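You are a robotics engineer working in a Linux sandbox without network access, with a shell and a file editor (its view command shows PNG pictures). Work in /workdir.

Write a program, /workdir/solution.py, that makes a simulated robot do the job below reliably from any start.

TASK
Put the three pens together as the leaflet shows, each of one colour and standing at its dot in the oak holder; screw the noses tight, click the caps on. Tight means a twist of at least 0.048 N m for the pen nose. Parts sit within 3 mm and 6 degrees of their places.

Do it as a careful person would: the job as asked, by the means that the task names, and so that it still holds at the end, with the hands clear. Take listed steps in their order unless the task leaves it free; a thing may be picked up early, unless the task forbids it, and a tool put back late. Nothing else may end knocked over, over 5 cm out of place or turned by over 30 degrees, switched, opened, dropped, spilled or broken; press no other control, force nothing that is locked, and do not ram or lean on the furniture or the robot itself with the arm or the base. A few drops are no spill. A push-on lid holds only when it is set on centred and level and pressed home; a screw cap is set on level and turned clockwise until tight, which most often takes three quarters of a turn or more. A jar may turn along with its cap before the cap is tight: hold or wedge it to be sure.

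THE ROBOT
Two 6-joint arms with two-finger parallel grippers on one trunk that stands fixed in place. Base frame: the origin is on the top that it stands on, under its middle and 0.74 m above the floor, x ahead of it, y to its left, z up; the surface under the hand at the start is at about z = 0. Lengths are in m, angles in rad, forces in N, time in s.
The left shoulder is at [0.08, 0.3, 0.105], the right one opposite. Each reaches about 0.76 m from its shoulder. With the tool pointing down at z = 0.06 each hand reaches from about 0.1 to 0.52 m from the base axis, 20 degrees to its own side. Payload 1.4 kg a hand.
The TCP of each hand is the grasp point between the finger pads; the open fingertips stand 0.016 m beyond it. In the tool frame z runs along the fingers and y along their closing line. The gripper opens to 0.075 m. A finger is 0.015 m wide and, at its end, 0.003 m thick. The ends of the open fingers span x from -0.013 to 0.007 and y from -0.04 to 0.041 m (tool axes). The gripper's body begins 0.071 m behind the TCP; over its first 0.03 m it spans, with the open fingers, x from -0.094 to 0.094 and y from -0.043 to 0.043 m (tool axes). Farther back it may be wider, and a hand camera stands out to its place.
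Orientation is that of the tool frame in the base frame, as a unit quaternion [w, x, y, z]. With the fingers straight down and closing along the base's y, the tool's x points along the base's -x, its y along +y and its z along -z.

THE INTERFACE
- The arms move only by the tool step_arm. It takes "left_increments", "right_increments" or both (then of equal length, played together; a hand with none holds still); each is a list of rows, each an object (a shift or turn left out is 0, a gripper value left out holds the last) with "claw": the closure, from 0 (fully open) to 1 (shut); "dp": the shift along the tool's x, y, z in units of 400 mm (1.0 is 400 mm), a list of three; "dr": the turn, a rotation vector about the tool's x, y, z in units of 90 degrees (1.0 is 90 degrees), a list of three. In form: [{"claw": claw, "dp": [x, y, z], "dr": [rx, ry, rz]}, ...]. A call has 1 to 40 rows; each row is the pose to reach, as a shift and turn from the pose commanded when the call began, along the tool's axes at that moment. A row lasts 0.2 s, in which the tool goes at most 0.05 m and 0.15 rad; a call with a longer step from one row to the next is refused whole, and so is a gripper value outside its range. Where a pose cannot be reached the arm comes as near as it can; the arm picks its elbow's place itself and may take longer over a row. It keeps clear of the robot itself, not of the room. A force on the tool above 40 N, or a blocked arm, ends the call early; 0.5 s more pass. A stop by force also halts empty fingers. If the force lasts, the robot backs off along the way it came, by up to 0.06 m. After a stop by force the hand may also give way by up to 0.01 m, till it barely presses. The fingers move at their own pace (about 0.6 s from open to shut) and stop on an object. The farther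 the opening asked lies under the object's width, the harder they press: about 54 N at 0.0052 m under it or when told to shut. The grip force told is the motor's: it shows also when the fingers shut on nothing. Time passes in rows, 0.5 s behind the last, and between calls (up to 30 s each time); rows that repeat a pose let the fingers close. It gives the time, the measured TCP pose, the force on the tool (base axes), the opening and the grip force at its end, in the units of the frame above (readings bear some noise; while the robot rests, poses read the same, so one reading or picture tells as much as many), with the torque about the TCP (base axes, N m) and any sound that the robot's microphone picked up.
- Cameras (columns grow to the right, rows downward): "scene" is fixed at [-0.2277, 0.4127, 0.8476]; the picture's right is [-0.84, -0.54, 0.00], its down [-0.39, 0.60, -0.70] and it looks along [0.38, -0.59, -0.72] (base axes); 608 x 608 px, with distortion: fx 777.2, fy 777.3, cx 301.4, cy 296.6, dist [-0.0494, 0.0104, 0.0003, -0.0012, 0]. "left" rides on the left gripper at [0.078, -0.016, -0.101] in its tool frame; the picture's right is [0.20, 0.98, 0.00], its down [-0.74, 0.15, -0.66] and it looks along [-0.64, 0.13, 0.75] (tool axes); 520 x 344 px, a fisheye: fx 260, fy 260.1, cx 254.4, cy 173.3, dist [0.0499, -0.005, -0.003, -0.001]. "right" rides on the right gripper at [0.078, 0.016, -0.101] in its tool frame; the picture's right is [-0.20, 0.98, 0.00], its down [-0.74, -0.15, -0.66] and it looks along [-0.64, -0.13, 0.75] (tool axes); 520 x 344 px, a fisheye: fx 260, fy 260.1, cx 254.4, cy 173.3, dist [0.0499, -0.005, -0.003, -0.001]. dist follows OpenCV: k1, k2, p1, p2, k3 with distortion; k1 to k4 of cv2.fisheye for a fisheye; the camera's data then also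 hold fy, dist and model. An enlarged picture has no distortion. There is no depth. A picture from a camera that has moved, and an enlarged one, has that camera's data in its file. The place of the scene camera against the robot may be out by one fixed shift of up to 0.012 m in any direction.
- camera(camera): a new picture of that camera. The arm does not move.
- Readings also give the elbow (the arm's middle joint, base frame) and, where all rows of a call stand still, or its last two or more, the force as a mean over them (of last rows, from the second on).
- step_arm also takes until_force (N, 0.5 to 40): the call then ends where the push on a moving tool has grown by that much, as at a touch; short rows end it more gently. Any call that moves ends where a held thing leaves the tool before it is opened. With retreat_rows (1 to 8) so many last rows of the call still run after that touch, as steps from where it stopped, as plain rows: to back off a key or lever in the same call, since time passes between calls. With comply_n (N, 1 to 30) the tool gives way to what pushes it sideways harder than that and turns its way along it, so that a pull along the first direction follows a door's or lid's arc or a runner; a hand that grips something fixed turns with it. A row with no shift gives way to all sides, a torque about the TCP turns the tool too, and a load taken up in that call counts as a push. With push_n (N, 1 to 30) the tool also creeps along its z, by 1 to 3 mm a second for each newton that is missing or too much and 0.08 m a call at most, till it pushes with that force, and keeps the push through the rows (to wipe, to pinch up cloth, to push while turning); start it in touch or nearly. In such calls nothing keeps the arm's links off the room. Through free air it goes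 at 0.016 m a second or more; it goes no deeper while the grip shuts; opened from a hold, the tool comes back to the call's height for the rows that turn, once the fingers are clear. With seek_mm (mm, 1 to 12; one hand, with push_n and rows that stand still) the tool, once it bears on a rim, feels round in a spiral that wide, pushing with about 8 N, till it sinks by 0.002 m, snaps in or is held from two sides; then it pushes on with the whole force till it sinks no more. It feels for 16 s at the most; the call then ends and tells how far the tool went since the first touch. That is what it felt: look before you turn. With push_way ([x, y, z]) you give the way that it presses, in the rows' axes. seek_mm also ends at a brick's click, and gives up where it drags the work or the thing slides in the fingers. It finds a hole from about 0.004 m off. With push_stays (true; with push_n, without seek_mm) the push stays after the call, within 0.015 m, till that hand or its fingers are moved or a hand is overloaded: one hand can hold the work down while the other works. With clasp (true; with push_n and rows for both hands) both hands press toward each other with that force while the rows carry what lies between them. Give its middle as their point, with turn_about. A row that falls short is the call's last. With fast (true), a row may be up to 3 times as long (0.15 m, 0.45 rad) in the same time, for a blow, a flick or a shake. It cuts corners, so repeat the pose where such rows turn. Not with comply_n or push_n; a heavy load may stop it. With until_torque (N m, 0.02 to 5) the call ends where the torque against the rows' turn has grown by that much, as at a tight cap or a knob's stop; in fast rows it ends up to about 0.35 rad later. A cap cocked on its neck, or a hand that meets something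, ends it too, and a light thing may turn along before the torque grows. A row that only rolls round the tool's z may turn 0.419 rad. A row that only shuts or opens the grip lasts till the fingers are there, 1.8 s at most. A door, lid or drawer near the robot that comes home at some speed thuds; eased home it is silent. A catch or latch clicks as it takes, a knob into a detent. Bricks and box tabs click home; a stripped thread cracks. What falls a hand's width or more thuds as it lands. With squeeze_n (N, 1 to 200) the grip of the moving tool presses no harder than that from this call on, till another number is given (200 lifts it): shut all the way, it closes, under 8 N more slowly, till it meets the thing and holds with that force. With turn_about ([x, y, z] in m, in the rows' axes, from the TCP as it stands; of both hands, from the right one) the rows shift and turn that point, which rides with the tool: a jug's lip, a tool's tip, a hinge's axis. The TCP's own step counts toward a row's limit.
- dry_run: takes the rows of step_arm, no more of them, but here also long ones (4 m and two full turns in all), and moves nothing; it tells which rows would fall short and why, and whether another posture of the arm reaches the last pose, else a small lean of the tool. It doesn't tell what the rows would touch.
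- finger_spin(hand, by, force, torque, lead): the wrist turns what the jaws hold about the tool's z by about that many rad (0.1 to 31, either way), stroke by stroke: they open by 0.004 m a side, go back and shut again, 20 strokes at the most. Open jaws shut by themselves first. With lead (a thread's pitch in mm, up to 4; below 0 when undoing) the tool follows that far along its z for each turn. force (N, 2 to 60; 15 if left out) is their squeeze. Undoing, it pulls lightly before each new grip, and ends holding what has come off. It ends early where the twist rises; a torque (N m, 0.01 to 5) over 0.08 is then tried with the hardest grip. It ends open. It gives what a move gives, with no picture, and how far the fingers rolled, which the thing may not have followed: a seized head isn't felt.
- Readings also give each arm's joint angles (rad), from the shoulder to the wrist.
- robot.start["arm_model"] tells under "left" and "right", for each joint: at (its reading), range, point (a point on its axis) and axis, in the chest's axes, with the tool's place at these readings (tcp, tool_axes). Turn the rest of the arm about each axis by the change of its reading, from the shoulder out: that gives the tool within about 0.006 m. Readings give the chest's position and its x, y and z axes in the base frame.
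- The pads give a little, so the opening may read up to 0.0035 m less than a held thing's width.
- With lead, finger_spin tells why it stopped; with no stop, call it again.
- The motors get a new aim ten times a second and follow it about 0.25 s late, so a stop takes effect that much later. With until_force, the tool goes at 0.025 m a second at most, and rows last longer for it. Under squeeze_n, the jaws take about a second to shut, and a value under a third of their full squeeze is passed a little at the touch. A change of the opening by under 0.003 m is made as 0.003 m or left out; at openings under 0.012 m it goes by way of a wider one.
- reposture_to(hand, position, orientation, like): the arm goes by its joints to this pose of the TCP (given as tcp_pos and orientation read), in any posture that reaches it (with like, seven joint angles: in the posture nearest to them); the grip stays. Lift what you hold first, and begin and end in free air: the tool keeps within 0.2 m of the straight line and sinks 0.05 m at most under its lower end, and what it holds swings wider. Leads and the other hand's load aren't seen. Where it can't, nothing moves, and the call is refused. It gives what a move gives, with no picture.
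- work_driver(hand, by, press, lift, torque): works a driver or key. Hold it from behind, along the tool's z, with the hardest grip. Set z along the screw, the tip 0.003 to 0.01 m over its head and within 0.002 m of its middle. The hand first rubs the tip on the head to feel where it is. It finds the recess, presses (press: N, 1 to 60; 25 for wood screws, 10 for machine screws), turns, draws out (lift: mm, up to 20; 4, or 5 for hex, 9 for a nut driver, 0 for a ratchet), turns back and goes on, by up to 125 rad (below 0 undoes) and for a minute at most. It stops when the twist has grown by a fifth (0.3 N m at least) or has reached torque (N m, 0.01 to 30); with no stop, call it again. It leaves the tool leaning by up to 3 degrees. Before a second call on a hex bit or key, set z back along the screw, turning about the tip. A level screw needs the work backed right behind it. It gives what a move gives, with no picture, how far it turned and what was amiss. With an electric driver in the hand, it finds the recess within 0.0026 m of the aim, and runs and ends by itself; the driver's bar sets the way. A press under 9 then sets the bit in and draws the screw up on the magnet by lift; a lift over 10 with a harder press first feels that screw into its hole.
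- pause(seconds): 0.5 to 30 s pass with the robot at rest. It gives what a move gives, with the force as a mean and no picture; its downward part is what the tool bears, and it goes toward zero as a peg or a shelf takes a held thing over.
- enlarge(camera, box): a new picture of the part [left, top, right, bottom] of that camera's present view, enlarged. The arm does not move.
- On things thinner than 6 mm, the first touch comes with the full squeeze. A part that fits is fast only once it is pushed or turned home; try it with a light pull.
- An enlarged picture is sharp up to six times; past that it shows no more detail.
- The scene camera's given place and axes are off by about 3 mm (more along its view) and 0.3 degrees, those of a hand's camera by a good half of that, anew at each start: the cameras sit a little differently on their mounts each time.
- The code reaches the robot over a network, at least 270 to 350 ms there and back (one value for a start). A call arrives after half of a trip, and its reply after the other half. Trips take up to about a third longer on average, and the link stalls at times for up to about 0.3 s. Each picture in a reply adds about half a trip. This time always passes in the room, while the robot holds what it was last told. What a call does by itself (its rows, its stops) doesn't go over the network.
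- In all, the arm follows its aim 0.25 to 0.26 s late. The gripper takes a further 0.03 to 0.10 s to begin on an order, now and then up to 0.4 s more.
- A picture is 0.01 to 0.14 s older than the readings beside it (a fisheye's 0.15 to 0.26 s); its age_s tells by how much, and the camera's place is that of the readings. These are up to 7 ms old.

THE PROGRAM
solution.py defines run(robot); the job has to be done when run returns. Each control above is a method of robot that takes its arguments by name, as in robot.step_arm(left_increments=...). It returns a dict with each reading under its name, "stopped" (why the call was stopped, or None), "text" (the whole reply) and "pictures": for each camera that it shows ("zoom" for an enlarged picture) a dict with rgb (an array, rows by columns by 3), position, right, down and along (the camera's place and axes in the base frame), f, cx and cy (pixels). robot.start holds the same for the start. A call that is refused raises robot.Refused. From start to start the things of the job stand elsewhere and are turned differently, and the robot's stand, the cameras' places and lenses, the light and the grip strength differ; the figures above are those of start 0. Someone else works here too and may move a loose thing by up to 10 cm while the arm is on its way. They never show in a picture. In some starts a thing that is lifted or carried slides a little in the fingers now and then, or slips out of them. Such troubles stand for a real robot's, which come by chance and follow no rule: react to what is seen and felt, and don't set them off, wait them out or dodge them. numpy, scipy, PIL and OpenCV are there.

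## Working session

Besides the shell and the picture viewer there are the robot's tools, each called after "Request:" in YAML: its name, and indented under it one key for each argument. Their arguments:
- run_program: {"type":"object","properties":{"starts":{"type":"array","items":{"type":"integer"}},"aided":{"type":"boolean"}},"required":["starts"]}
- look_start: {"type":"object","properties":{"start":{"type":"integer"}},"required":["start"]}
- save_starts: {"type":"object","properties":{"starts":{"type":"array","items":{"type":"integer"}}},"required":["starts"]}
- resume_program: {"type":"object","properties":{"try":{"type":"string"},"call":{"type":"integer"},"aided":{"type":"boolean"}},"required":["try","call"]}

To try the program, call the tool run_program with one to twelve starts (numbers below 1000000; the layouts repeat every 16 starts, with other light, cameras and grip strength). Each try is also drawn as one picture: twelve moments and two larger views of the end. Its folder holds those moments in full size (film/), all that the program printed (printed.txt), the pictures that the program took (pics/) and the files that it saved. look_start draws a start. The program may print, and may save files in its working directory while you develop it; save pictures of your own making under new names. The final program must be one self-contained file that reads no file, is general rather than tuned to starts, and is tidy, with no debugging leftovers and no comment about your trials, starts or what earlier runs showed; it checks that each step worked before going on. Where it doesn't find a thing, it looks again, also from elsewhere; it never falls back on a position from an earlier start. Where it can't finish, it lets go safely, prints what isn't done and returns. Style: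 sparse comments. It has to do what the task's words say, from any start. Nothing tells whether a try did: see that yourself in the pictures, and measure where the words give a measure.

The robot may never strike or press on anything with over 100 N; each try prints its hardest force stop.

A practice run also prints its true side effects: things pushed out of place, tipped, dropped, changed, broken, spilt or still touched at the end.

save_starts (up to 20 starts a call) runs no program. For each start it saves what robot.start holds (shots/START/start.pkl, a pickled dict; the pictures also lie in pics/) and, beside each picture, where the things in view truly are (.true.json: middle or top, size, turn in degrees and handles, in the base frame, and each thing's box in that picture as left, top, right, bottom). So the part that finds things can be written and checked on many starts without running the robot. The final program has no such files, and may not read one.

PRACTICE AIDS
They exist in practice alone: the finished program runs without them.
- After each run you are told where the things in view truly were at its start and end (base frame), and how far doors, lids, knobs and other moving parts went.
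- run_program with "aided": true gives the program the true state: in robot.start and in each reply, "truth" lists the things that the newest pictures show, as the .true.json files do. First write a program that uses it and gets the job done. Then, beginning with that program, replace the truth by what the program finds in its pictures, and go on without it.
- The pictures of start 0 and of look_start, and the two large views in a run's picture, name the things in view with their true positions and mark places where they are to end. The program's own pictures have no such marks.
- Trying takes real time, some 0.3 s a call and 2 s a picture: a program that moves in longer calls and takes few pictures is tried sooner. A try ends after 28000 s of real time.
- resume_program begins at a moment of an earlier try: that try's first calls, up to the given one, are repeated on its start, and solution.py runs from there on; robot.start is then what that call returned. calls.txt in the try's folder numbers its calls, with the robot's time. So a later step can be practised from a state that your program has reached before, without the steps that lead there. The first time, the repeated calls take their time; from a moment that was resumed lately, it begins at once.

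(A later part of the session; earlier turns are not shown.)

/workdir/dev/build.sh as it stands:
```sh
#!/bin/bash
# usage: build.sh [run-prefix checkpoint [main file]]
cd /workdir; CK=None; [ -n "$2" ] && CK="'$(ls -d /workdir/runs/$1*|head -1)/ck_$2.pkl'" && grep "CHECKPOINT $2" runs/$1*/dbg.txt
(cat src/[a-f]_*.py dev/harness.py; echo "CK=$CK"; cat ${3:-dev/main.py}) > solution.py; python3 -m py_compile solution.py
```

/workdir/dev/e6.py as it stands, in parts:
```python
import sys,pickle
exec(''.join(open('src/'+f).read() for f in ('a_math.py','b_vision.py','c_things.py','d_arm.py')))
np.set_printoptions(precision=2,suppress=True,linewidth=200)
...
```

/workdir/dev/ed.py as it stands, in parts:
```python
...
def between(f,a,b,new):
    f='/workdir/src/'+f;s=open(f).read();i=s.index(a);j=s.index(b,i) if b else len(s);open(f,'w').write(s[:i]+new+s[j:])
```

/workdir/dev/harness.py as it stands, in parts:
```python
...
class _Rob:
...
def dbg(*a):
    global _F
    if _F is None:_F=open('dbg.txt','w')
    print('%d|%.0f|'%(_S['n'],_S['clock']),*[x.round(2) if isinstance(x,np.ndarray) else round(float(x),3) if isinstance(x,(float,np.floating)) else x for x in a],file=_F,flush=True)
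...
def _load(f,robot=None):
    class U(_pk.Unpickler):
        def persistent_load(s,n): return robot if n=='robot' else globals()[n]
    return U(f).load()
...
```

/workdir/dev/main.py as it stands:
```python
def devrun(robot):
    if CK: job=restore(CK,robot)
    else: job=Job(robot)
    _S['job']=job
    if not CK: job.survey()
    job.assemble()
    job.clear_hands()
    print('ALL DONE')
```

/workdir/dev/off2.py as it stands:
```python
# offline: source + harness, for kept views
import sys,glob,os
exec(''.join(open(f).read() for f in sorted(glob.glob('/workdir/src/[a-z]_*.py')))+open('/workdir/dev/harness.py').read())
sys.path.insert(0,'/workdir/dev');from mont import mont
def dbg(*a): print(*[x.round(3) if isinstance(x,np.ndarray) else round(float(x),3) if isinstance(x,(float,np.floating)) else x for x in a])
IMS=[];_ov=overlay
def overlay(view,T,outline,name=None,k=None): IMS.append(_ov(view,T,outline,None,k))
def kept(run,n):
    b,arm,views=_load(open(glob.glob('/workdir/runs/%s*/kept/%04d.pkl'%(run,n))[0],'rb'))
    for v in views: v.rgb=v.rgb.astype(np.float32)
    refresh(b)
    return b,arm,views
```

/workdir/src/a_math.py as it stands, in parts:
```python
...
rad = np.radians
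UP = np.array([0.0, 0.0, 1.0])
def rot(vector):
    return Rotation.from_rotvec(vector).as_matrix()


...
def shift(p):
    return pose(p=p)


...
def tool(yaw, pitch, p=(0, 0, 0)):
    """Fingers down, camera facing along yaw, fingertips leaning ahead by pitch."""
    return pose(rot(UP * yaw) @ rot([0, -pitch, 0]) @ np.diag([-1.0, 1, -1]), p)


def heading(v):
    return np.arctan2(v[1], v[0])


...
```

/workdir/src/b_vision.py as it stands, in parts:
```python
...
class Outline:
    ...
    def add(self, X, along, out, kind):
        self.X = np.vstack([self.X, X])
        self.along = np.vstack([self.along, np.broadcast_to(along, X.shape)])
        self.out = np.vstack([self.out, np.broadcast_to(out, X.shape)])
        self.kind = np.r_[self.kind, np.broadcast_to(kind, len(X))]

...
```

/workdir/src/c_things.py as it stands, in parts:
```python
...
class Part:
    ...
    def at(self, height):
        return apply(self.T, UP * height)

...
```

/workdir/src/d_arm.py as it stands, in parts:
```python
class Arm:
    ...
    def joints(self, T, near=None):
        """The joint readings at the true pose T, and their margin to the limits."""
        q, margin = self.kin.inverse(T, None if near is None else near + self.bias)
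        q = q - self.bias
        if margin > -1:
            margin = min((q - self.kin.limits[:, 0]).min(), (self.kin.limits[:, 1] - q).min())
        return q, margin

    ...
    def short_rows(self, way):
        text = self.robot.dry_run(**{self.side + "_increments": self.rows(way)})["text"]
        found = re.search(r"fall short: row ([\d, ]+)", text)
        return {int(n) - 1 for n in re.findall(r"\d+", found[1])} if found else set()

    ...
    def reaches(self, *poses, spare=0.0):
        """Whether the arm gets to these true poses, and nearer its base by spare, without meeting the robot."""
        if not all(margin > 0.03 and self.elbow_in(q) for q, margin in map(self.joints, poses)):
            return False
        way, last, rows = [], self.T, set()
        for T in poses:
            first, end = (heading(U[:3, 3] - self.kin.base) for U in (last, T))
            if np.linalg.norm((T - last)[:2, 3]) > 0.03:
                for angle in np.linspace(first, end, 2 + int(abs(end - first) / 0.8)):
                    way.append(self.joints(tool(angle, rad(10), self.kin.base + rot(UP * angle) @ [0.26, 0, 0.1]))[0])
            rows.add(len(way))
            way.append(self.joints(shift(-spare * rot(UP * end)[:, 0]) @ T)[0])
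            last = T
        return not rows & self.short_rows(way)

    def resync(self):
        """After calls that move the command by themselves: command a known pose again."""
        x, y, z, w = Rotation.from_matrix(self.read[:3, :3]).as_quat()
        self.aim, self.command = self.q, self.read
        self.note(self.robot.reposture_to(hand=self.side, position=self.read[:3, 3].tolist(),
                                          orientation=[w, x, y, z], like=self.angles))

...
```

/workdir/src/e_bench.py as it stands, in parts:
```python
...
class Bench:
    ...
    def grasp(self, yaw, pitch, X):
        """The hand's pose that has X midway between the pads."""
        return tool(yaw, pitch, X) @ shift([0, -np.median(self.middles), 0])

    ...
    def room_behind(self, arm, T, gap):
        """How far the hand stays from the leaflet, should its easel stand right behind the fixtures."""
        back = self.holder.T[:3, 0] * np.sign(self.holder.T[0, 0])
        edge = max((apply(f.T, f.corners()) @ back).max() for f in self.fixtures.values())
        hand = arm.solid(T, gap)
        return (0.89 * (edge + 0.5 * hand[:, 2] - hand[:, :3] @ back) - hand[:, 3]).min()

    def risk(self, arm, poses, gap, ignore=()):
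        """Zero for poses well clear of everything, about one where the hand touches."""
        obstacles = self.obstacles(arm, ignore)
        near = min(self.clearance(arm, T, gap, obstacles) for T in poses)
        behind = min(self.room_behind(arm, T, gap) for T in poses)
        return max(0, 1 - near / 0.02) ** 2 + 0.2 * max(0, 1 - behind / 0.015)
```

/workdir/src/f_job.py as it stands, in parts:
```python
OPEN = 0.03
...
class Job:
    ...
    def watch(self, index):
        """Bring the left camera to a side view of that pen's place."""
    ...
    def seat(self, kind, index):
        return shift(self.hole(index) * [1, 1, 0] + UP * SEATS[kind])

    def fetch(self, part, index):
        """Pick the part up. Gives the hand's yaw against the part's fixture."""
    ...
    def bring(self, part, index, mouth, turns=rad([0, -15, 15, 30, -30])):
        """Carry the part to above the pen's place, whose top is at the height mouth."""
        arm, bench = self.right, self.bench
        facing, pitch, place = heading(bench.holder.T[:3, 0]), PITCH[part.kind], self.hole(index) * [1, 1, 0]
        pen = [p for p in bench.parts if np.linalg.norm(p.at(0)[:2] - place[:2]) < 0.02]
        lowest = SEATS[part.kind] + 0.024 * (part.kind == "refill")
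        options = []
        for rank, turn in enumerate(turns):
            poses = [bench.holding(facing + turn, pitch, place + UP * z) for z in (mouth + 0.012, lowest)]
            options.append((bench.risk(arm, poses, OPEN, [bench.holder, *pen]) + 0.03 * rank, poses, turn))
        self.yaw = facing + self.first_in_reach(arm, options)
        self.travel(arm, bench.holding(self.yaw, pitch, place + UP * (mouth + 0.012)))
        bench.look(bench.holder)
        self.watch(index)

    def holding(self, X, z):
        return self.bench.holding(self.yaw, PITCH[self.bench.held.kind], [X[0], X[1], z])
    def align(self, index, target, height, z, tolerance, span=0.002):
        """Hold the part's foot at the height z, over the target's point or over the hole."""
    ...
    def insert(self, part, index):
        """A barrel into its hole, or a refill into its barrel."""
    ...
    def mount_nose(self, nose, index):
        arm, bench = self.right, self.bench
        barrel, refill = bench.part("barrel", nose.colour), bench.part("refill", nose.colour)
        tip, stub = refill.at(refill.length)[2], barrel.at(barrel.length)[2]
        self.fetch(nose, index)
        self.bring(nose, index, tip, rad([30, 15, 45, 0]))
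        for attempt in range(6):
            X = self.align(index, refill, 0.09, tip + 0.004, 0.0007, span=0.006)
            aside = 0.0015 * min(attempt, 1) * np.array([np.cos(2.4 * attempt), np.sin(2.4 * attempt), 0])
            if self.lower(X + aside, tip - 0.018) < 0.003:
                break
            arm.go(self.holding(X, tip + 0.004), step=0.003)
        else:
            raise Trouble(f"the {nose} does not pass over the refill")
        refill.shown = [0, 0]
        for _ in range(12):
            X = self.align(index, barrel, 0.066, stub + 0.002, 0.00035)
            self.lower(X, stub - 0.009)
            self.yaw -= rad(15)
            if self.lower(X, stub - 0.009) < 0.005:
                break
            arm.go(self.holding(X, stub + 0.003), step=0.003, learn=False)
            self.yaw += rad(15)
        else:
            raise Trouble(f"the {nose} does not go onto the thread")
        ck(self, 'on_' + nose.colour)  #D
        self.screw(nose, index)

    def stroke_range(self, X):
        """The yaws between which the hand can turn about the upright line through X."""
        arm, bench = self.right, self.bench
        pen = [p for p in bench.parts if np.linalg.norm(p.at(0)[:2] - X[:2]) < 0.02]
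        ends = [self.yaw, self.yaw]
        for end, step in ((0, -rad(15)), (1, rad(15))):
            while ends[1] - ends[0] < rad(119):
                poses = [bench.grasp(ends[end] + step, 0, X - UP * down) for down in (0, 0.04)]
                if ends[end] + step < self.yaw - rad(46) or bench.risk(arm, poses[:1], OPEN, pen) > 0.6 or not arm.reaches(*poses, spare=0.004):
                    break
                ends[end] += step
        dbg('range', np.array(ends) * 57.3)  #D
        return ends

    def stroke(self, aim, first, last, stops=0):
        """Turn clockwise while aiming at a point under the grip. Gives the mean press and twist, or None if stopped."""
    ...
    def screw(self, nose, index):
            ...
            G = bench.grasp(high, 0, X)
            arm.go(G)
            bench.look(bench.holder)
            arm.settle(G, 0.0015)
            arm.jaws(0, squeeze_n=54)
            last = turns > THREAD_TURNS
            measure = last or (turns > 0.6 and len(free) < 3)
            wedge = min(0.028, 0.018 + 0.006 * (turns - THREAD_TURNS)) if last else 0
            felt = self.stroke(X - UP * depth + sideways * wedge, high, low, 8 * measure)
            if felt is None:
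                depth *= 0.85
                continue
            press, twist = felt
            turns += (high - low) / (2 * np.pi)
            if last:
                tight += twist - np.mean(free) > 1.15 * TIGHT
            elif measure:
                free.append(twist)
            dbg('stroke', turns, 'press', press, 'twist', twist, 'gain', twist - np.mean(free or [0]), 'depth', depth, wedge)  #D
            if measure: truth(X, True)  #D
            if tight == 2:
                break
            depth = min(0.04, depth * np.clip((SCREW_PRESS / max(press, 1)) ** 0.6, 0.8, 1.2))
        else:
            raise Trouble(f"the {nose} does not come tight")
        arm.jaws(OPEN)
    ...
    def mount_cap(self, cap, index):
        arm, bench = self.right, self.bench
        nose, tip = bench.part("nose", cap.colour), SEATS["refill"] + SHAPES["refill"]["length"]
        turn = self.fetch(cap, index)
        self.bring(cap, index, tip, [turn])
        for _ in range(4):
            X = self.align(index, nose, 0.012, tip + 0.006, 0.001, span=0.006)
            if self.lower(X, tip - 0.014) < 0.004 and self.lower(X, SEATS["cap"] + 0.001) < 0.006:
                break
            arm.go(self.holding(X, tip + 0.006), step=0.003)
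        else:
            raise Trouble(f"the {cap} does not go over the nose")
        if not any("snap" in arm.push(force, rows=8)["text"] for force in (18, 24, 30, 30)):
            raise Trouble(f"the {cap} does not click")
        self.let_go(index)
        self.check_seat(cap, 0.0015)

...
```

```bash
cd /workdir; python3 - <<'E'
import pickle,glob
for s,a,b in ((3,412,420),(4,540,548),(2,388,398)):
    L=pickle.load(open('runs/044_start%d/log.pkl'%s,'rb'))
    for n,name,k,r in L:
        if a<=n<=b and name=='dry_run': print(s,n,list(k)[0][:1],len(list(k.values())[0]),r['text'][:200].replace('\n',' / '))
E
cat > dev/t12.py <<'E'
exec(open('/workdir/dev/off2.py').read())
for s in (2,3,4):
    job,n=_load(open('/workdir/runs/044_start%d/ck_on_green.pkl'%s,'rb'))
    arm=job.right;bench=job.bench
    X=job.seat("nose", 0)[:3, 3] + UP * 0.023
    pen = [p for p in bench.parts if np.linalg.norm(p.at(0)[:2] - X[:2]) < 0.02]
    print(s,X,arm.bias*57.3)
    for yaw in range(-45,106,15):
        T=bench.grasp(rad(yaw),0,X)
        print('  ',yaw,round(bench.risk(arm,[T],OPEN,pen),2),round(bench.room_behind(arm,T,OPEN),3),[round(arm.joints(shift(-UP*d)@T)[1],3) for d in (0,0.04)],arm.joints(T)[0].round(2))
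E
python3 dev/t12.py
```

```text
3 415 r 2 every row is in reach
3 416 r 2 every row is in reach
3 417 r 2 every row is in reach
3 418 r 2 every row is in reach
3 419 r 2 right hand would fall short: row 2 (row 2: the arm would meet the robot's body; short by 0.019 m and 0.0 rad; no clear posture reaches the last pose from here; it does with the tool turned by [-0.262,
4 544 r 2 every row is in reach
4 545 r 2 every row is in reach
4 546 r 2 every row is in reach
4 547 r 2 right hand would fall short: row 2 (row 2: the arm would meet the robot's body; short by 0.005 m and 0.0 rad; no clear posture reaches the last pose from here; it does with the tool turned by [-0.227,
2 390 r 2 every row is in reach
2 391 r 2 every row is in reach
2 392 r 2 every row is in reach
2 393 r 2 every row is in reach
2 394 r 2 every row is in reach
2 395 r 2 every row is in reach
2 396 r 2 every row is in reach
2 397 r 2 every row is in reach
2 [ 0.2048 -0.2246  0.095 ] [-0.2925  1.2877 -0.4149 -2.7325  0.1466 -0.6452]
   -45 0.0 0.024 [np.float64(0.229), np.float64(0.399)] [ 0.25 -0.37  2.24  1.31  1.57  1.05]
   -30 0.0 0.018 [np.float64(0.242), np.float64(0.412)] [ 0.29 -0.33  2.21  1.29  1.57  0.82]
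   -15 0.0 0.019 [np.float64(0.251), np.float64(0.421)] [ 0.34 -0.3   2.19  1.28  1.57  0.6 ]
   0 0.0 0.026 [np.float64(0.257), np.float64(0.426)] [ 0.39 -0.28  2.18  1.28  1.57  0.39]
   15 0.0 0.02 [np.float64(0.26), np.float64(0.429)] [ 0.44 -0.27  2.17  1.28  1.57  0.19]
   30 0.0 0.018 [np.float64(0.261), np.float64(0.43)] [ 0.5  -0.27  2.16  1.28  1.57 -0.02]
   45 0.04 0.023 [np.float64(0.259), np.float64(0.428)] [ 0.55 -0.27  2.17  1.28  1.57 -0.23]
   60 0.27 0.033 [np.float64(0.255), np.float64(0.424)] [ 0.61 -0.29  2.18  1.28  1.57 -0.44]
   75 0.06 0.049 [np.float64(0.248), np.float64(0.417)] [ 0.65 -0.31  2.2   1.29  1.57 -0.65]
   90 0.02 0.068 [np.float64(0.237), np.float64(0.407)] [ 0.7  -0.35  2.22  1.3   1.57 -0.87]
   105 0.04 0.068 [np.float64(0.223), np.float64(0.393)] [ 0.73 -0.39  2.25  1.31  1.57 -1.1 ]
3 [ 0.1884 -0.225   0.095 ] [-0.2285  1.2487 -0.8386  2.2156  0.0877 -3.1802]
   -45 0.01 0.014 [np.float64(0.289), np.float64(0.459)] [ 0.27 -0.44  2.29  1.25  1.57  1.11]
   -30 0.08 0.009 [np.float64(0.305), np.float64(0.475)] [ 0.31 -0.4   2.26  1.23  1.57  0.89]
   -15 0.06 0.011 [np.float64(0.317), np.float64(0.487)] [ 0.36 -0.37  2.24  1.22  1.57  0.67]
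   0 0.0 0.018 [np.float64(0.325), np.float64(0.495)] [ 0.42 -0.34  2.23  1.21  1.57  0.47]
   15 0.06 0.011 [np.float64(0.329), np.float64(0.499)] [ 0.47 -0.33  2.22  1.21  1.57  0.26]
   30 0.07 0.009 [np.float64(0.331), np.float64(0.501)] [ 0.53 -0.33  2.22  1.21  1.57  0.06]
   45 0.08 0.015 [np.float64(0.329), np.float64(0.499)] [ 0.59 -0.33  2.22  1.21  1.57 -0.14]
   60 0.22 0.026 [np.float64(0.325), np.float64(0.495)] [ 0.65 -0.34  2.23  1.21  1.57 -0.35]
   75 0.05 0.043 [np.float64(0.317), np.float64(0.487)] [ 0.7  -0.37  2.24  1.22  1.57 -0.55]
   90 0.02 0.059 [np.float64(0.305), np.float64(0.475)] [ 0.75 -0.4   2.26  1.23  1.57 -0.77]
   105 0.05 0.059 [np.float64(0.289), np.float64(0.459)] [ 0.79 -0.44  2.29  1.25  1.57 -0.99]
4 [ 0.2018 -0.2257  0.095 ] [-0.4751  1.3871 -0.9764 -1.4411  0.3815 -0.107 ]
   -45 0.0 0.016 [np.float64(0.247), np.float64(0.417)] [ 0.25 -0.39  2.26  1.29  1.56  1.03]
   -30 0.06 0.011 [np.float64(0.26), np.float64(0.43)] [ 0.29 -0.35  2.23  1.28  1.56  0.81]
   -15 0.04 0.012 [np.float64(0.27), np.float64(0.439)] [ 0.34 -0.32  2.21  1.27  1.56  0.59]
   0 0.0 0.019 [np.float64(0.276), np.float64(0.446)] [ 0.39 -0.3   2.2   1.26  1.56  0.38]
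   15 0.04 0.012 [np.float64(0.279), np.float64(0.449)] [ 0.44 -0.28  2.19  1.26  1.56  0.18]
   30 0.06 0.011 [np.float64(0.28), np.float64(0.45)] [ 0.5  -0.28  2.18  1.26  1.56 -0.03]
   45 0.07 0.016 [np.float64(0.279), np.float64(0.448)] [ 0.56 -0.29  2.19  1.26  1.56 -0.24]
   60 0.22 0.027 [np.float64(0.274), np.float64(0.444)] [ 0.61 -0.3   2.2   1.26  1.56 -0.44]
   75 0.05 0.044 [np.float64(0.267), np.float64(0.437)] [ 0.66 -0.33  2.22  1.27  1.56 -0.66]
   90 0.02 0.06 [np.float64(0.256), np.float64(0.426)] [ 0.7  -0.36  2.24  1.28  1.56 -0.87]
   105 0.05 0.061 [np.float64(0.242), np.float64(0.412)] [ 0.74 -0.4   2.26  1.29  1.56 -1.1 ]
```

```bash
cd /workdir; python3 - <<'E'
import sys;sys.path.insert(0,'dev');from ed import *
between('d_arm.py','''        way, last, rows = [], self.T, set()''','''    def resync(self):''','''        for detour in (False, True):
            way, last, rows = [], self.T, set()
            for T in poses:
                first, end = (heading(U[:3, 3] - self.kin.base) for U in (last, T))
                if detour and np.linalg.norm((T - last)[:2, 3]) > 0.03:
                    for angle in np.linspace(first, end, 2 + int(abs(end - first) / 0.8)):
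                        way.append(self.joints(tool(angle, rad(10), self.kin.base + rot(UP * angle) @ [0.26, 0, 0.1]))[0])
                rows.add(len(way))
                way.append(self.joints(shift(-spare * rot(UP * end)[:, 0]) @ T)[0])
                last = T
            if not rows & self.short_rows(way):
                return True
        return False

''')
sub('f_job.py','''        self.fetch(nose, index)
''','''        self.watch(index)
        self.fetch(nose, index)
''')
sub('f_job.py','''        turn = self.fetch(cap, index)
''','''        self.watch(index)
        turn = self.fetch(cap, index)
''')
between('f_job.py','''        for end, step in ((0, -rad(15)), (1, rad(15))):''','''        dbg('range',''','''        for end, step, width in ((0, -15, 44), (1, 15, 119), (0, -15, 119)):
            while ends[1] - ends[0] < rad(width):
                poses = [bench.grasp(ends[end] + rad(step), 0, X - UP * down) for down in (0, 0.04)]
                if bench.risk(arm, poses[:1], OPEN, pen) > 0.6 or not arm.reaches(*poses, spare=0.004):
                    break
                ends[end] += rad(step)
''')
sub('f_job.py','''        for _ in range(12):
            X = self.align(index, barrel, 0.066, stub + 0.002, 0.00035)''','''        for _ in range(25):
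            X = self.align(index, barrel, 0.066, stub + 0.002, 0.00035)''')
sub('f_job.py','''            felt = self.stroke(X - UP * depth''','''            test = 1.8 < turns + 0.2 < 2.4 and len(free) == 3  #D
            if test: wedge, measure = 0.02, True  #D
            felt = self.stroke(X - UP * depth''')
sub('f_job.py','''            elif measure:
''','''            elif test: pass  #D
            elif measure:
''')
E
dev/build.sh
```

```text
(no output)
```

Request:
run_program:
  starts: [1,5,6,7,8,9,10,11,12,13,14,15]
  aided: true

```text
start 1: the program ran to its end; ended at 584 s after 394 calls; force stops 0; side effects: none; picture: runs/045_start1/film.png
truly, at the start (base frame, m): pen barrel middle [0.217, 0.075, 0.043], turned -90.0 degrees; pen refill middle [0.153, 0.025, 0.057], turned -90.0 degrees; pen barrel middle [0.217, 0.025, 0.043], turned -90.0 degrees; pen refill middle [0.153, 0.075, 0.057], turned -90.0 degrees; pen barrel middle [0.217, 0.125, 0.043], turned -90.0 degrees; pen refill middle [0.153, 0.125, 0.057], turned -90.0 degrees; pen nose middle [0.153, -0.445, 0.03], turned -90.0 degrees; pen cap middle [0.218, -0.395, 0.042], turned -90.0 degrees; pen nose middle [0.153, -0.345, 0.03], turned -90.0 degrees; pen cap middle [0.218, -0.345, 0.042], turned -90.0 degrees; pen nose middle [0.153, -0.395, 0.03], turned -90.0 degrees; pen cap middle [0.218, -0.445, 0.042], turned -90.0 degrees; magazine file middle [0.475, -0.68, 0.155], turned -92.0 degrees; leaflet middle [0.419, -0.21, 0.133], turned -88.0 degrees
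truly, at the end (base frame, m): pen barrel middle [0.193, -0.095, 0.044], turned -89.0 degrees; pen refill middle [0.193, -0.094, 0.062], turned -113.0 degrees; pen barrel middle [0.193, -0.16, 0.044], turned -90.0 degrees; pen refill middle [0.193, -0.16, 0.062], turned -154.0 degrees; pen barrel middle [0.193, -0.225, 0.044], turned 159.0 degrees; pen refill middle [0.194, -0.225, 0.062], turned -165.0 degrees; pen nose middle [0.153, -0.445, 0.03], turned -90.0 degrees; pen cap middle [0.218, -0.395, 0.042], turned -90.0 degrees; pen nose middle [0.153, -0.345, 0.03], turned -90.0 degrees; pen cap middle [0.218, -0.345, 0.042], turned -90.0 degrees; pen nose middle [0.153, -0.395, 0.03], turned -90.0 degrees; pen cap middle [0.218, -0.445, 0.042], turned -90.0 degrees; leaflet middle [0.419, -0.21, 0.133], turned -88.0 degrees
EXC Trouble('the left arm finds no free way')

start 5: the program ran to its end; ended at 1811 s after 1064 calls; force stops 0; side effects: none; picture: runs/045_start5/film.png
truly, at the start (base frame, m): pen barrel middle [0.217, 0.075, 0.043], turned -90.0 degrees; pen refill middle [0.153, 0.025, 0.057], turned -90.0 degrees; pen barrel middle [0.217, 0.025, 0.043], turned -90.0 degrees; pen refill middle [0.153, 0.075, 0.057], turned -90.0 degrees; pen barrel middle [0.217, 0.125, 0.043], turned -90.0 degrees; pen refill middle [0.153, 0.125, 0.057], turned -90.0 degrees; pen nose middle [0.153, -0.445, 0.03], turned -90.0 degrees; pen cap middle [0.218, -0.395, 0.042], turned -90.0 degrees; pen nose middle [0.153, -0.345, 0.03], turned -90.0 degrees; pen cap middle [0.218, -0.345, 0.042], turned -90.0 degrees; pen nose middle [0.153, -0.395, 0.03], turned -90.0 degrees; pen cap middle [0.218, -0.445, 0.042], turned -90.0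 degrees; magazine file middle [0.475, -0.68, 0.155], turned -92.0 degrees; leaflet middle [0.427, -0.257, 0.133], turned -97.0 degrees
truly, at the end (base frame, m): pen barrel middle [0.193, -0.095, 0.044], turned 90.0 degrees; pen refill middle [0.193, -0.095, 0.062], turned 90.0 degrees; pen barrel middle [0.193, -0.16, 0.044], turned 107.0 degrees; pen refill middle [0.192, -0.159, 0.062], turned 47.0 degrees; pen barrel middle [0.193, -0.225, 0.044], turned -166.0 degrees; pen nose middle [0.193, -0.095, 0.09], turned -149.0 degrees; pen cap middle [0.218, -0.395, 0.042], turned -90.0 degrees; pen nose middle [0.193, -0.16, 0.09], turned -140.0 degrees; pen cap middle [0.218, -0.345, 0.042], turned -90.0 degrees; pen nose middle [0.193, -0.225, 0.09], turned 75.0 degrees; pen cap middle [0.218, -0.445, 0.042], turned -90.0 degrees; leaflet middle [0.427, -0.257, 0.133], turned -97.0 degrees
EXC Trouble('the left arm cannot reach that place')

start 6: the program ran to its end; ended at 499 s after 342 calls; force stops 0; side effects: none; picture: runs/045_start6/film.png
truly, at the start (base frame, m): pen barrel middle [0.217, 0.075, 0.043], turned -90.0 degrees; pen refill middle [0.153, 0.025, 0.057], turned -90.0 degrees; pen barrel middle [0.217, 0.025, 0.043], turned -90.0 degrees; pen refill middle [0.153, 0.075, 0.057], turned -90.0 degrees; pen barrel middle [0.217, 0.125, 0.043], turned -90.0 degrees; pen refill middle [0.153, 0.125, 0.057], turned -90.0 degrees; pen nose middle [0.153, -0.445, 0.03], turned -90.0 degrees; pen cap middle [0.218, -0.395, 0.042], turned -90.0 degrees; pen nose middle [0.153, -0.345, 0.03], turned -90.0 degrees; pen cap middle [0.218, -0.345, 0.042], turned -90.0 degrees; pen nose middle [0.153, -0.395, 0.03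], turned -90.0 degrees; pen cap middle [0.218, -0.445, 0.042], turned -90.0 degrees; leaflet middle [0.433, -0.062, 0.133], turned -93.0 degrees; magazine file middle [0.475, -0.68, 0.155], turned -92.0 degrees
truly, at the end (base frame, m): pen barrel middle [0.193, -0.095, 0.044], turned -90.0 degrees; pen refill middle [0.193, -0.095, 0.062], turned -112.0 degrees; pen barrel middle [0.193, -0.16, 0.044], turned -90.0 degrees; pen refill middle [0.193, -0.16, 0.062], turned -158.0 degrees; pen barrel middle [0.193, -0.225, 0.044], turned 158.0 degrees; pen refill middle [0.193, -0.225, 0.062], turned -160.0 degrees; pen nose middle [0.153, -0.445, 0.03], turned -90.0 degrees; pen cap middle [0.218, -0.395, 0.042], turned -90.0 degrees; pen nose middle [0.153, -0.345, 0.03], turned -90.0 degrees; pen cap middle [0.218, -0.345, 0.042], turned -90.0 degrees; pen nose middle [0.153, -0.395, 0.03], turned -90.0 degrees; pen cap middle [0.218, -0.445, 0.042], turned -90.0 degrees; leaflet middle [0.433, -0.062, 0.133], turned -93.0 degrees
EXC Trouble('the left arm finds no free way')

start 7: the program ran to its end; ended at 336 s after 236 calls; force stops 0; side effects: none; picture: runs/045_start7/film.png
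truly, at the start (base frame, m): pen barrel middle [0.217, 0.075, 0.043], turned -90.0 degrees; pen refill middle [0.153, 0.025, 0.057], turned -90.0 degrees; pen barrel middle [0.217, 0.025, 0.043], turned -90.0 degrees; pen refill middle [0.153, 0.075, 0.057], turned -90.0 degrees; pen barrel middle [0.217, 0.125, 0.043], turned -90.0 degrees; pen refill middle [0.153, 0.125, 0.057], turned -90.0 degrees; pen nose middle [0.153, -0.445, 0.03], turned -90.0 degrees; pen cap middle [0.218, -0.395, 0.042], turned -90.0 degrees; pen nose middle [0.153, -0.345, 0.03], turned -90.0 degrees; pen cap middle [0.218, -0.345, 0.042], turned -90.0 degrees; pen nose middle [0.153, -0.395, 0.03], turned -90.0 degrees; pen cap middle [0.218, -0.445, 0.042], turned -90.0 degrees; magazine file middle [0.475, -0.68, 0.155], turned -92.0 degrees; leaflet middle [0.443, -0.219, 0.133], turned -101.0 degrees
truly, at the end (base frame, m): pen barrel middle [0.193, -0.095, 0.044], turned -90.0 degrees; pen refill middle [0.153, 0.025, 0.057], turned -90.0 degrees; pen barrel middle [0.193, -0.16, 0.044], turned -90.0 degrees; pen refill middle [0.153, 0.075, 0.057], turned -90.0 degrees; pen barrel middle [0.193, -0.225, 0.044], turned 160.0 degrees; pen refill middle [0.194, -0.225, 0.062], turned -162.0 degrees; pen nose middle [0.153, -0.445, 0.03], turned -90.0 degrees; pen cap middle [0.218, -0.395, 0.042], turned -90.0 degrees; pen nose middle [0.153, -0.345, 0.03], turned -90.0 degrees; pen cap middle [0.218, -0.345, 0.042], turned -90.0 degrees; pen nose middle [0.153, -0.395, 0.03], turned -90.0 degrees; pen cap middle [0.218, -0.445, 0.042], turned -90.0 degrees; leaflet middle [0.443, -0.219, 0.133], turned -101.0 degrees
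EXC Trouble('the green refill does not sit in its place')

start 8: the program ran to its end; ended at 2068 s after 1167 calls; force stops 0; side effects: none; picture: runs/045_start8/film.png
truly, at the start (base frame, m): pen barrel middle [0.217, 0.075, 0.043], turned -90.0 degrees; pen refill middle [0.153, 0.025, 0.057], turned -90.0 degrees; pen barrel middle [0.217, 0.025, 0.043], turned -90.0 degrees; pen refill middle [0.153, 0.075, 0.057], turned -90.0 degrees; pen barrel middle [0.217, 0.125, 0.043], turned -90.0 degrees; pen refill middle [0.153, 0.125, 0.057], turned -90.0 degrees; pen nose middle [0.153, -0.445, 0.03], turned -90.0 degrees; pen cap middle [0.218, -0.395, 0.042], turned -90.0 degrees; pen nose middle [0.153, -0.345, 0.03], turned -90.0 degrees; pen cap middle [0.218, -0.345, 0.042], turned -90.0 degrees; pen nose middle [0.153, -0.395, 0.03], turned -90.0 degrees; pen cap middle [0.218, -0.445, 0.042], turned -90.0 degrees; magazine file middle [0.475, -0.68, 0.155], turned -92.0 degrees; leaflet middle [0.439, -0.223, 0.133], turned -85.0 degrees
truly, at the end (base frame, m): pen barrel middle [0.193, -0.095, 0.044], turned 68.0 degrees; pen refill middle [0.193, -0.096, 0.062], turned 39.0 degrees; pen barrel middle [0.193, -0.16, 0.044], turned -39.0 degrees; pen refill middle [0.193, -0.159, 0.062], turned -108.0 degrees; pen barrel middle [0.193, -0.225, 0.044], turned -106.0 degrees; pen refill middle [0.194, -0.225, 0.062], turned -61.0 degrees; pen nose middle [0.193, -0.095, 0.09], turned 175.0 degrees; pen cap middle [0.218, -0.395, 0.042], turned -90.0 degrees; pen nose middle [0.193, -0.16, 0.09], turned 52.0 degrees; pen cap middle [0.218, -0.345, 0.042], turned -90.0 degrees; pen nose middle [0.193, -0.225, 0.09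], turned 127.0 degrees; pen cap middle [0.218, -0.445, 0.042], turned -90.0 degrees; leaflet middle [0.439, -0.223, 0.133], turned -85.0 degrees
EXC Trouble('the left arm cannot reach that place')

start 9: the program ran to its end; ended at 2022 s after 1153 calls; force stops 1, the hardest at 40 N; side effects: none; picture: runs/045_start9/film.png
truly, at the start (base frame, m): pen barrel middle [0.217, 0.075, 0.043], turned -90.0 degrees; pen refill middle [0.153, 0.025, 0.057], turned -90.0 degrees; pen barrel middle [0.217, 0.025, 0.043], turned -90.0 degrees; pen refill middle [0.153, 0.075, 0.057], turned -90.0 degrees; pen barrel middle [0.217, 0.125, 0.043], turned -90.0 degrees; pen refill middle [0.153, 0.125, 0.057], turned -90.0 degrees; pen nose middle [0.153, -0.445, 0.03], turned -90.0 degrees; pen cap middle [0.218, -0.395, 0.042], turned -90.0 degrees; pen nose middle [0.153, -0.345, 0.03], turned -90.0 degrees; pen cap middle [0.218, -0.345, 0.042], turned -90.0 degrees; pen nose middle [0.153, -0.395, 0.03], turned -90.0 degrees; pen cap middle [0.218, -0.445, 0.042], turned -90.0 degrees; leaflet middle [0.475, -0.056, 0.133], turned -97.0 degrees; magazine file middle [0.475, -0.68, 0.155], turned -92.0 degrees
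truly, at the end (base frame, m): pen barrel middle [0.193, -0.095, 0.044], turned 4.0 degrees; pen barrel middle [0.193, -0.16, 0.044], turned -107.0 degrees; pen barrel middle [0.193, -0.224, 0.044], turned 105.0 degrees; pen nose middle [0.193, -0.095, 0.09], turned 118.0 degrees; pen cap middle [0.194, -0.095, 0.105], turned -89.0 degrees; pen nose middle [0.193, -0.16, 0.09], turned -16.0 degrees; pen cap middle [0.194, -0.16, 0.105], turned -88.0 degrees; pen nose middle [0.193, -0.224, 0.09], turned -23.0 degrees; pen cap middle [0.194, -0.224, 0.105], turned -90.0 degrees; leaflet middle [0.475, -0.056, 0.133], turned -97.0 degrees; magazine file middle [0.475, -0.68, 0.155], turned -92.0 degrees
ALL DONE

start 10: the program ran to its end; ended at 2438 s after 1405 calls; force stops 0; side effects: none; picture: runs/045_start10/film.png
truly, at the start (base frame, m): pen barrel middle [0.217, 0.075, 0.043], turned -90.0 degrees; pen refill middle [0.153, 0.025, 0.057], turned -90.0 degrees; pen barrel middle [0.217, 0.025, 0.043], turned -90.0 degrees; pen refill middle [0.153, 0.075, 0.057], turned -90.0 degrees; pen barrel middle [0.217, 0.125, 0.043], turned -90.0 degrees; pen refill middle [0.153, 0.125, 0.057], turned -90.0 degrees; pen nose middle [0.153, -0.445, 0.03], turned -90.0 degrees; pen cap middle [0.218, -0.395, 0.042], turned -90.0 degrees; pen nose middle [0.153, -0.345, 0.03], turned -90.0 degrees; pen cap middle [0.218, -0.345, 0.042], turned -90.0 degrees; pen nose middle [0.153, -0.395, 0.03], turned -90.0 degrees; pen cap middle [0.218, -0.445, 0.042], turned -90.0 degrees; magazine file middle [0.475, -0.68, 0.155], turned -92.0 degrees; leaflet middle [0.351, -0.049, 0.133], turned -86.0 degrees
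truly, at the end (base frame, m): pen barrel middle [0.193, -0.095, 0.044], turned 22.0 degrees; pen refill middle [0.193, -0.095, 0.062], turned -1.0 degrees; pen barrel middle [0.193, -0.16, 0.044], turned -6.0 degrees; pen refill middle [0.193, -0.159, 0.062], turned -67.0 degrees; pen barrel middle [0.193, -0.225, 0.044], turned 177.0 degrees; pen refill middle [0.193, -0.225, 0.062], turned -154.0 degrees; pen nose middle [0.193, -0.095, 0.09], turned 136.0 degrees; pen cap middle [0.218, -0.395, 0.042], turned -90.0 degrees; pen nose middle [0.193, -0.16, 0.09], turned 97.0 degrees; pen cap middle [0.218, -0.345, 0.042], turned -90.0 degrees; pen nose middle [0.193, -0.225, 0.09], turned 71.0 degrees; pen cap middle [0.218, -0.445, 0.042], turned -90.0 degrees; leaflet middle [0.351, -0.049, 0.133], turned -86.0 degrees
EXC Trouble('the left arm cannot reach that place')

start 11: the program ran to its end; ended at 2001 s after 1097 calls; force stops 0; side effects: none; picture: runs/045_start11/film.png
truly, at the start (base frame, m): pen barrel middle [0.217, 0.075, 0.043], turned -90.0 degrees; pen refill middle [0.153, 0.025, 0.057], turned -90.0 degrees; pen barrel middle [0.217, 0.025, 0.043], turned -90.0 degrees; pen refill middle [0.153, 0.075, 0.057], turned -90.0 degrees; pen barrel middle [0.217, 0.125, 0.043], turned -90.0 degrees; pen refill middle [0.153, 0.125, 0.057], turned -90.0 degrees; pen nose middle [0.153, -0.445, 0.03], turned -90.0 degrees; pen cap middle [0.218, -0.395, 0.042], turned -90.0 degrees; pen nose middle [0.153, -0.345, 0.03], turned -90.0 degrees; pen cap middle [0.218, -0.345, 0.042], turned -90.0 degrees; pen nose middle [0.153, -0.395, 0.03], turned -90.0 degrees; pen cap middle [0.218, -0.445, 0.042], turned -90.0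 degrees; magazine file middle [0.475, -0.68, 0.155], turned -92.0 degrees; leaflet middle [0.441, -0.272, 0.133], turned -94.0 degrees
truly, at the end (base frame, m): pen barrel middle [0.193, -0.095, 0.044], turned 169.0 degrees; pen refill middle [0.192, -0.095, 0.062], turned 147.0 degrees; pen barrel middle [0.193, -0.16, 0.044], turned -4.0 degrees; pen refill middle [0.193, -0.16, 0.062], turned -64.0 degrees; pen barrel middle [0.193, -0.225, 0.044], turned 112.0 degrees; pen refill middle [0.193, -0.224, 0.062], turned 148.0 degrees; pen nose middle [0.193, -0.095, 0.09], turned -91.0 degrees; pen cap middle [0.218, -0.395, 0.042], turned -90.0 degrees; pen nose middle [0.193, -0.16, 0.09], turned 98.0 degrees; pen cap middle [0.218, -0.345, 0.042], turned -90.0 degrees; pen nose middle [0.193, -0.225, 0.09], turned -16.0 degrees; pen cap middle [0.218, -0.445, 0.042], turned -90.0 degrees; leaflet middle [0.441, -0.272, 0.133], turned -94.0 degrees
EXC Trouble('the left arm cannot reach that place')

start 12: the program ran to its end; ended at 1918 s after 1079 calls; force stops 0; side effects: none; picture: runs/045_start12/film.png
truly, at the start (base frame, m): pen barrel middle [0.217, 0.075, 0.043], turned -90.0 degrees; pen refill middle [0.153, 0.025, 0.057], turned -90.0 degrees; pen barrel middle [0.217, 0.025, 0.043], turned -90.0 degrees; pen refill middle [0.153, 0.075, 0.057], turned -90.0 degrees; pen barrel middle [0.217, 0.125, 0.043], turned -90.0 degrees; pen refill middle [0.153, 0.125, 0.057], turned -90.0 degrees; pen nose middle [0.153, -0.445, 0.03], turned -90.0 degrees; pen cap middle [0.218, -0.395, 0.042], turned -90.0 degrees; pen nose middle [0.153, -0.345, 0.03], turned -90.0 degrees; pen cap middle [0.218, -0.345, 0.042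], turned -90.0 degrees; pen nose middle [0.153, -0.395, 0.03], turned -90.0 degrees; pen cap middle [0.218, -0.445, 0.042], turned -90.0 degrees; magazine file middle [0.475, -0.68, 0.155], turned -92.0 degrees; leaflet middle [0.453, -0.112, 0.133], turned -104.0 degrees
truly, at the end (base frame, m): pen barrel middle [0.193, -0.095, 0.044], turned 77.0 degrees; pen refill middle [0.193, -0.095, 0.062], turned 43.0 degrees; pen barrel middle [0.193, -0.16, 0.044], turned 141.0 degrees; pen refill middle [0.192, -0.16, 0.062], turned 74.0 degrees; pen barrel middle [0.193, -0.225, 0.044], turned 168.0 degrees; pen refill middle [0.193, -0.225, 0.062], turned -153.0 degrees; pen nose middle [0.193, -0.095, 0.09], turned 178.0 degrees; pen cap middle [0.218, -0.395, 0.042], turned -90.0 degrees; pen nose middle [0.193, -0.16, 0.09], turned -138.0 degrees; pen cap middle [0.218, -0.345, 0.042], turned -90.0 degrees; pen nose middle [0.193, -0.225, 0.09], turned 41.0 degrees; pen cap middle [0.218, -0.445, 0.042], turned -90.0 degrees; leaflet middle [0.453, -0.112, 0.133], turned -104.0 degrees
EXC Trouble('the left arm cannot reach that place')

start 13: the program ran to its end; ended at 2137 s after 1209 calls; force stops 0; side effects: none; picture: runs/045_start13/film.png
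truly, at the start (base frame, m): pen barrel middle [0.217, 0.075, 0.043], turned -90.0 degrees; pen refill middle [0.153, 0.025, 0.057], turned -90.0 degrees; pen barrel middle [0.217, 0.025, 0.043], turned -90.0 degrees; pen refill middle [0.153, 0.075, 0.057], turned -90.0 degrees; pen barrel middle [0.217, 0.125, 0.043], turned -90.0 degrees; pen refill middle [0.153, 0.125, 0.057], turned -90.0 degrees; pen nose middle [0.153, -0.445, 0.03], turned -90.0 degrees; pen cap middle [0.218, -0.395, 0.042], turned -90.0 degrees; pen nose middle [0.153, -0.345, 0.03], turned -90.0 degrees; pen cap middle [0.218, -0.345, 0.042], turned -90.0 degrees; pen nose middle [0.153, -0.395, 0.03], turned -90.0 degrees; pen cap middle [0.218, -0.445, 0.042], turned -90.0 degrees; magazine file middle [0.475, -0.68, 0.155], turned -92.0 degrees; leaflet middle [0.458, -0.135, 0.133], turned -86.0 degrees
truly, at the end (base frame, m): pen barrel middle [0.193, -0.095, 0.044], turned -178.0 degrees; pen barrel middle [0.193, -0.16, 0.044], turned 17.0 degrees; pen barrel middle [0.193, -0.225, 0.044], turned 159.0 degrees; pen nose middle [0.193, -0.095, 0.09], turned -64.0 degrees; pen cap middle [0.194, -0.095, 0.105], turned -90.0 degrees; pen nose middle [0.193, -0.16, 0.09], turned 107.0 degrees; pen cap middle [0.194, -0.16, 0.105], turned -90.0 degrees; pen nose middle [0.193, -0.225, 0.09], turned 32.0 degrees; pen cap middle [0.194, -0.225, 0.105], turned -90.0 degrees; leaflet middle [0.458, -0.135, 0.133], turned -86.0 degrees; magazine file middle [0.475, -0.68, 0.155], turned -92.0 degrees
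ALL DONE

start 14: the program ran to its end; ended at 2294 s after 1300 calls; force stops 0; side effects: none; picture: runs/045_start14/film.png
truly, at the start (base frame, m): pen barrel middle [0.217, 0.075, 0.043], turned -90.0 degrees; pen refill middle [0.153, 0.025, 0.057], turned -90.0 degrees; pen barrel middle [0.217, 0.025, 0.043], turned -90.0 degrees; pen refill middle [0.153, 0.075, 0.057], turned -90.0 degrees; pen barrel middle [0.217, 0.125, 0.043], turned -90.0 degrees; pen refill middle [0.153, 0.125, 0.057], turned -90.0 degrees; pen nose middle [0.153, -0.445, 0.03], turned -90.0 degrees; pen cap middle [0.218, -0.395, 0.042], turned -90.0 degrees; pen nose middle [0.153, -0.345, 0.03], turned -90.0 degrees; pen cap middle [0.218, -0.345, 0.042], turned -90.0 degrees; pen nose middle [0.153, -0.395, 0.03], turned -90.0 degrees; pen cap middle [0.218, -0.445, 0.042], turned -90.0 degrees; leaflet middle [0.381, -0.282, 0.133], turned -96.0 degrees; magazine file middle [0.475, -0.68, 0.155], turned -92.0 degrees
truly, at the end (base frame, m): pen barrel middle [0.193, -0.095, 0.044], turned -7.0 degrees; pen refill middle [0.193, -0.095, 0.062], turned -37.0 degrees; pen barrel middle [0.193, -0.16, 0.044], turned -94.0 degrees; pen refill middle [0.193, -0.16, 0.062], turned -146.0 degrees; pen barrel middle [0.193, -0.225, 0.044], turned -172.0 degrees; pen refill middle [0.193, -0.225, 0.062], turned -145.0 degrees; pen nose middle [0.193, -0.095, 0.09], turned 142.0 degrees; pen cap middle [0.218, -0.395, 0.042], turned -90.0 degrees; pen nose middle [0.193, -0.16, 0.09], turned -2.0 degrees; pen cap middle [0.218, -0.345, 0.042], turned -90.0 degrees; pen nose middle [0.193, -0.225, 0.09], turned 68.0 degrees; pen cap middle [0.218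, -0.445, 0.042], turned -90.0 degrees; leaflet middle [0.381, -0.282, 0.133], turned -96.0 degrees
EXC Trouble('the left arm cannot reach that place')

start 15: the program ran to its end; ended at 293 s after 192 calls; force stops 0; side effects: pn refill green is still touched; picture: runs/045_start15/film.png
truly, at the start (base frame, m): pen barrel middle [0.217, 0.075, 0.043], turned -90.0 degrees; pen refill middle [0.153, 0.025, 0.057], turned -90.0 degrees; pen barrel middle [0.217, 0.025, 0.043], turned -90.0 degrees; pen refill middle [0.153, 0.075, 0.057], turned -90.0 degrees; pen barrel middle [0.217, 0.125, 0.043], turned -90.0 degrees; pen refill middle [0.153, 0.125, 0.057], turned -90.0 degrees; pen nose middle [0.153, -0.445, 0.03], turned -90.0 degrees; pen cap middle [0.218, -0.395, 0.042], turned -90.0 degrees; pen nose middle [0.153, -0.345, 0.03], turned -90.0 degrees; pen cap middle [0.218, -0.345, 0.042], turned -90.0 degrees; pen nose middle [0.153, -0.395, 0.03], turned -90.0 degrees; pen cap middle [0.218, -0.445, 0.042], turned -90.0 degrees; magazine file middle [0.475, -0.68, 0.155], turned -92.0 degrees; leaflet middle [0.476, -0.234, 0.133], turned -87.0 degrees
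truly, at the end (base frame, m): pen barrel middle [0.193, -0.095, 0.044], turned -90.0 degrees; pen refill middle [0.153, 0.025, 0.057], turned -90.0 degrees; pen barrel middle [0.193, -0.16, 0.044], turned -90.0 degrees; pen refill middle [0.153, 0.075, 0.057], turned -90.0 degrees; pen barrel middle [0.193, -0.225, 0.044], turned 160.0 degrees; pen refill middle [0.197, -0.221, 0.157], turned -160.0 degrees; pen nose middle [0.153, -0.445, 0.03], turned -90.0 degrees; pen cap middle [0.218, -0.395, 0.042], turned -90.0 degrees; pen nose middle [0.153, -0.345, 0.03], turned -90.0 degrees; pen cap middle [0.218, -0.345, 0.042], turned -90.0 degrees; pen nose middle [0.153, -0.395, 0.03], turned -90.0 degrees; pen cap middle [0.218, -0.445, 0.042], turned -90.0 degrees; leaflet middle [0.476, -0.234, 0.133], turned -87.0 degrees
EXC Trouble('the right camera does not find the holder')
```

```bash
cd /workdir; for r in runs/045*; do echo $r $(tail -n1 $r/dbg.txt); done
```

```text
runs/045_start1 394|579| real time 344.316 cpu 28.986
runs/045_start10 1405|2436| real time 1282.275 cpu 56.11
runs/045_start11 1097|1999| real time 1092.848 cpu 47.114
runs/045_start12 1079|1917| real time 1040.695 cpu 47.438
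runs/045_start13 1209|2136| real time 1141.511 cpu 54.217
runs/045_start14 1300|2292| real time 1222.935 cpu 50.428
runs/045_start15 192|293| real time 173.25 cpu 15.153
runs/045_start5 1064|1810| real time 1017.189 cpu 49.129
runs/045_start6 342|495| real time 283.456 cpu 26.095
runs/045_start7 236|335| real time 220.209 cpu 18.64
runs/045_start8 1167|2067| real time 1086.584 cpu 46.454
runs/045_start9 1153|2022| real time 1054.497 cpu 51.818
```

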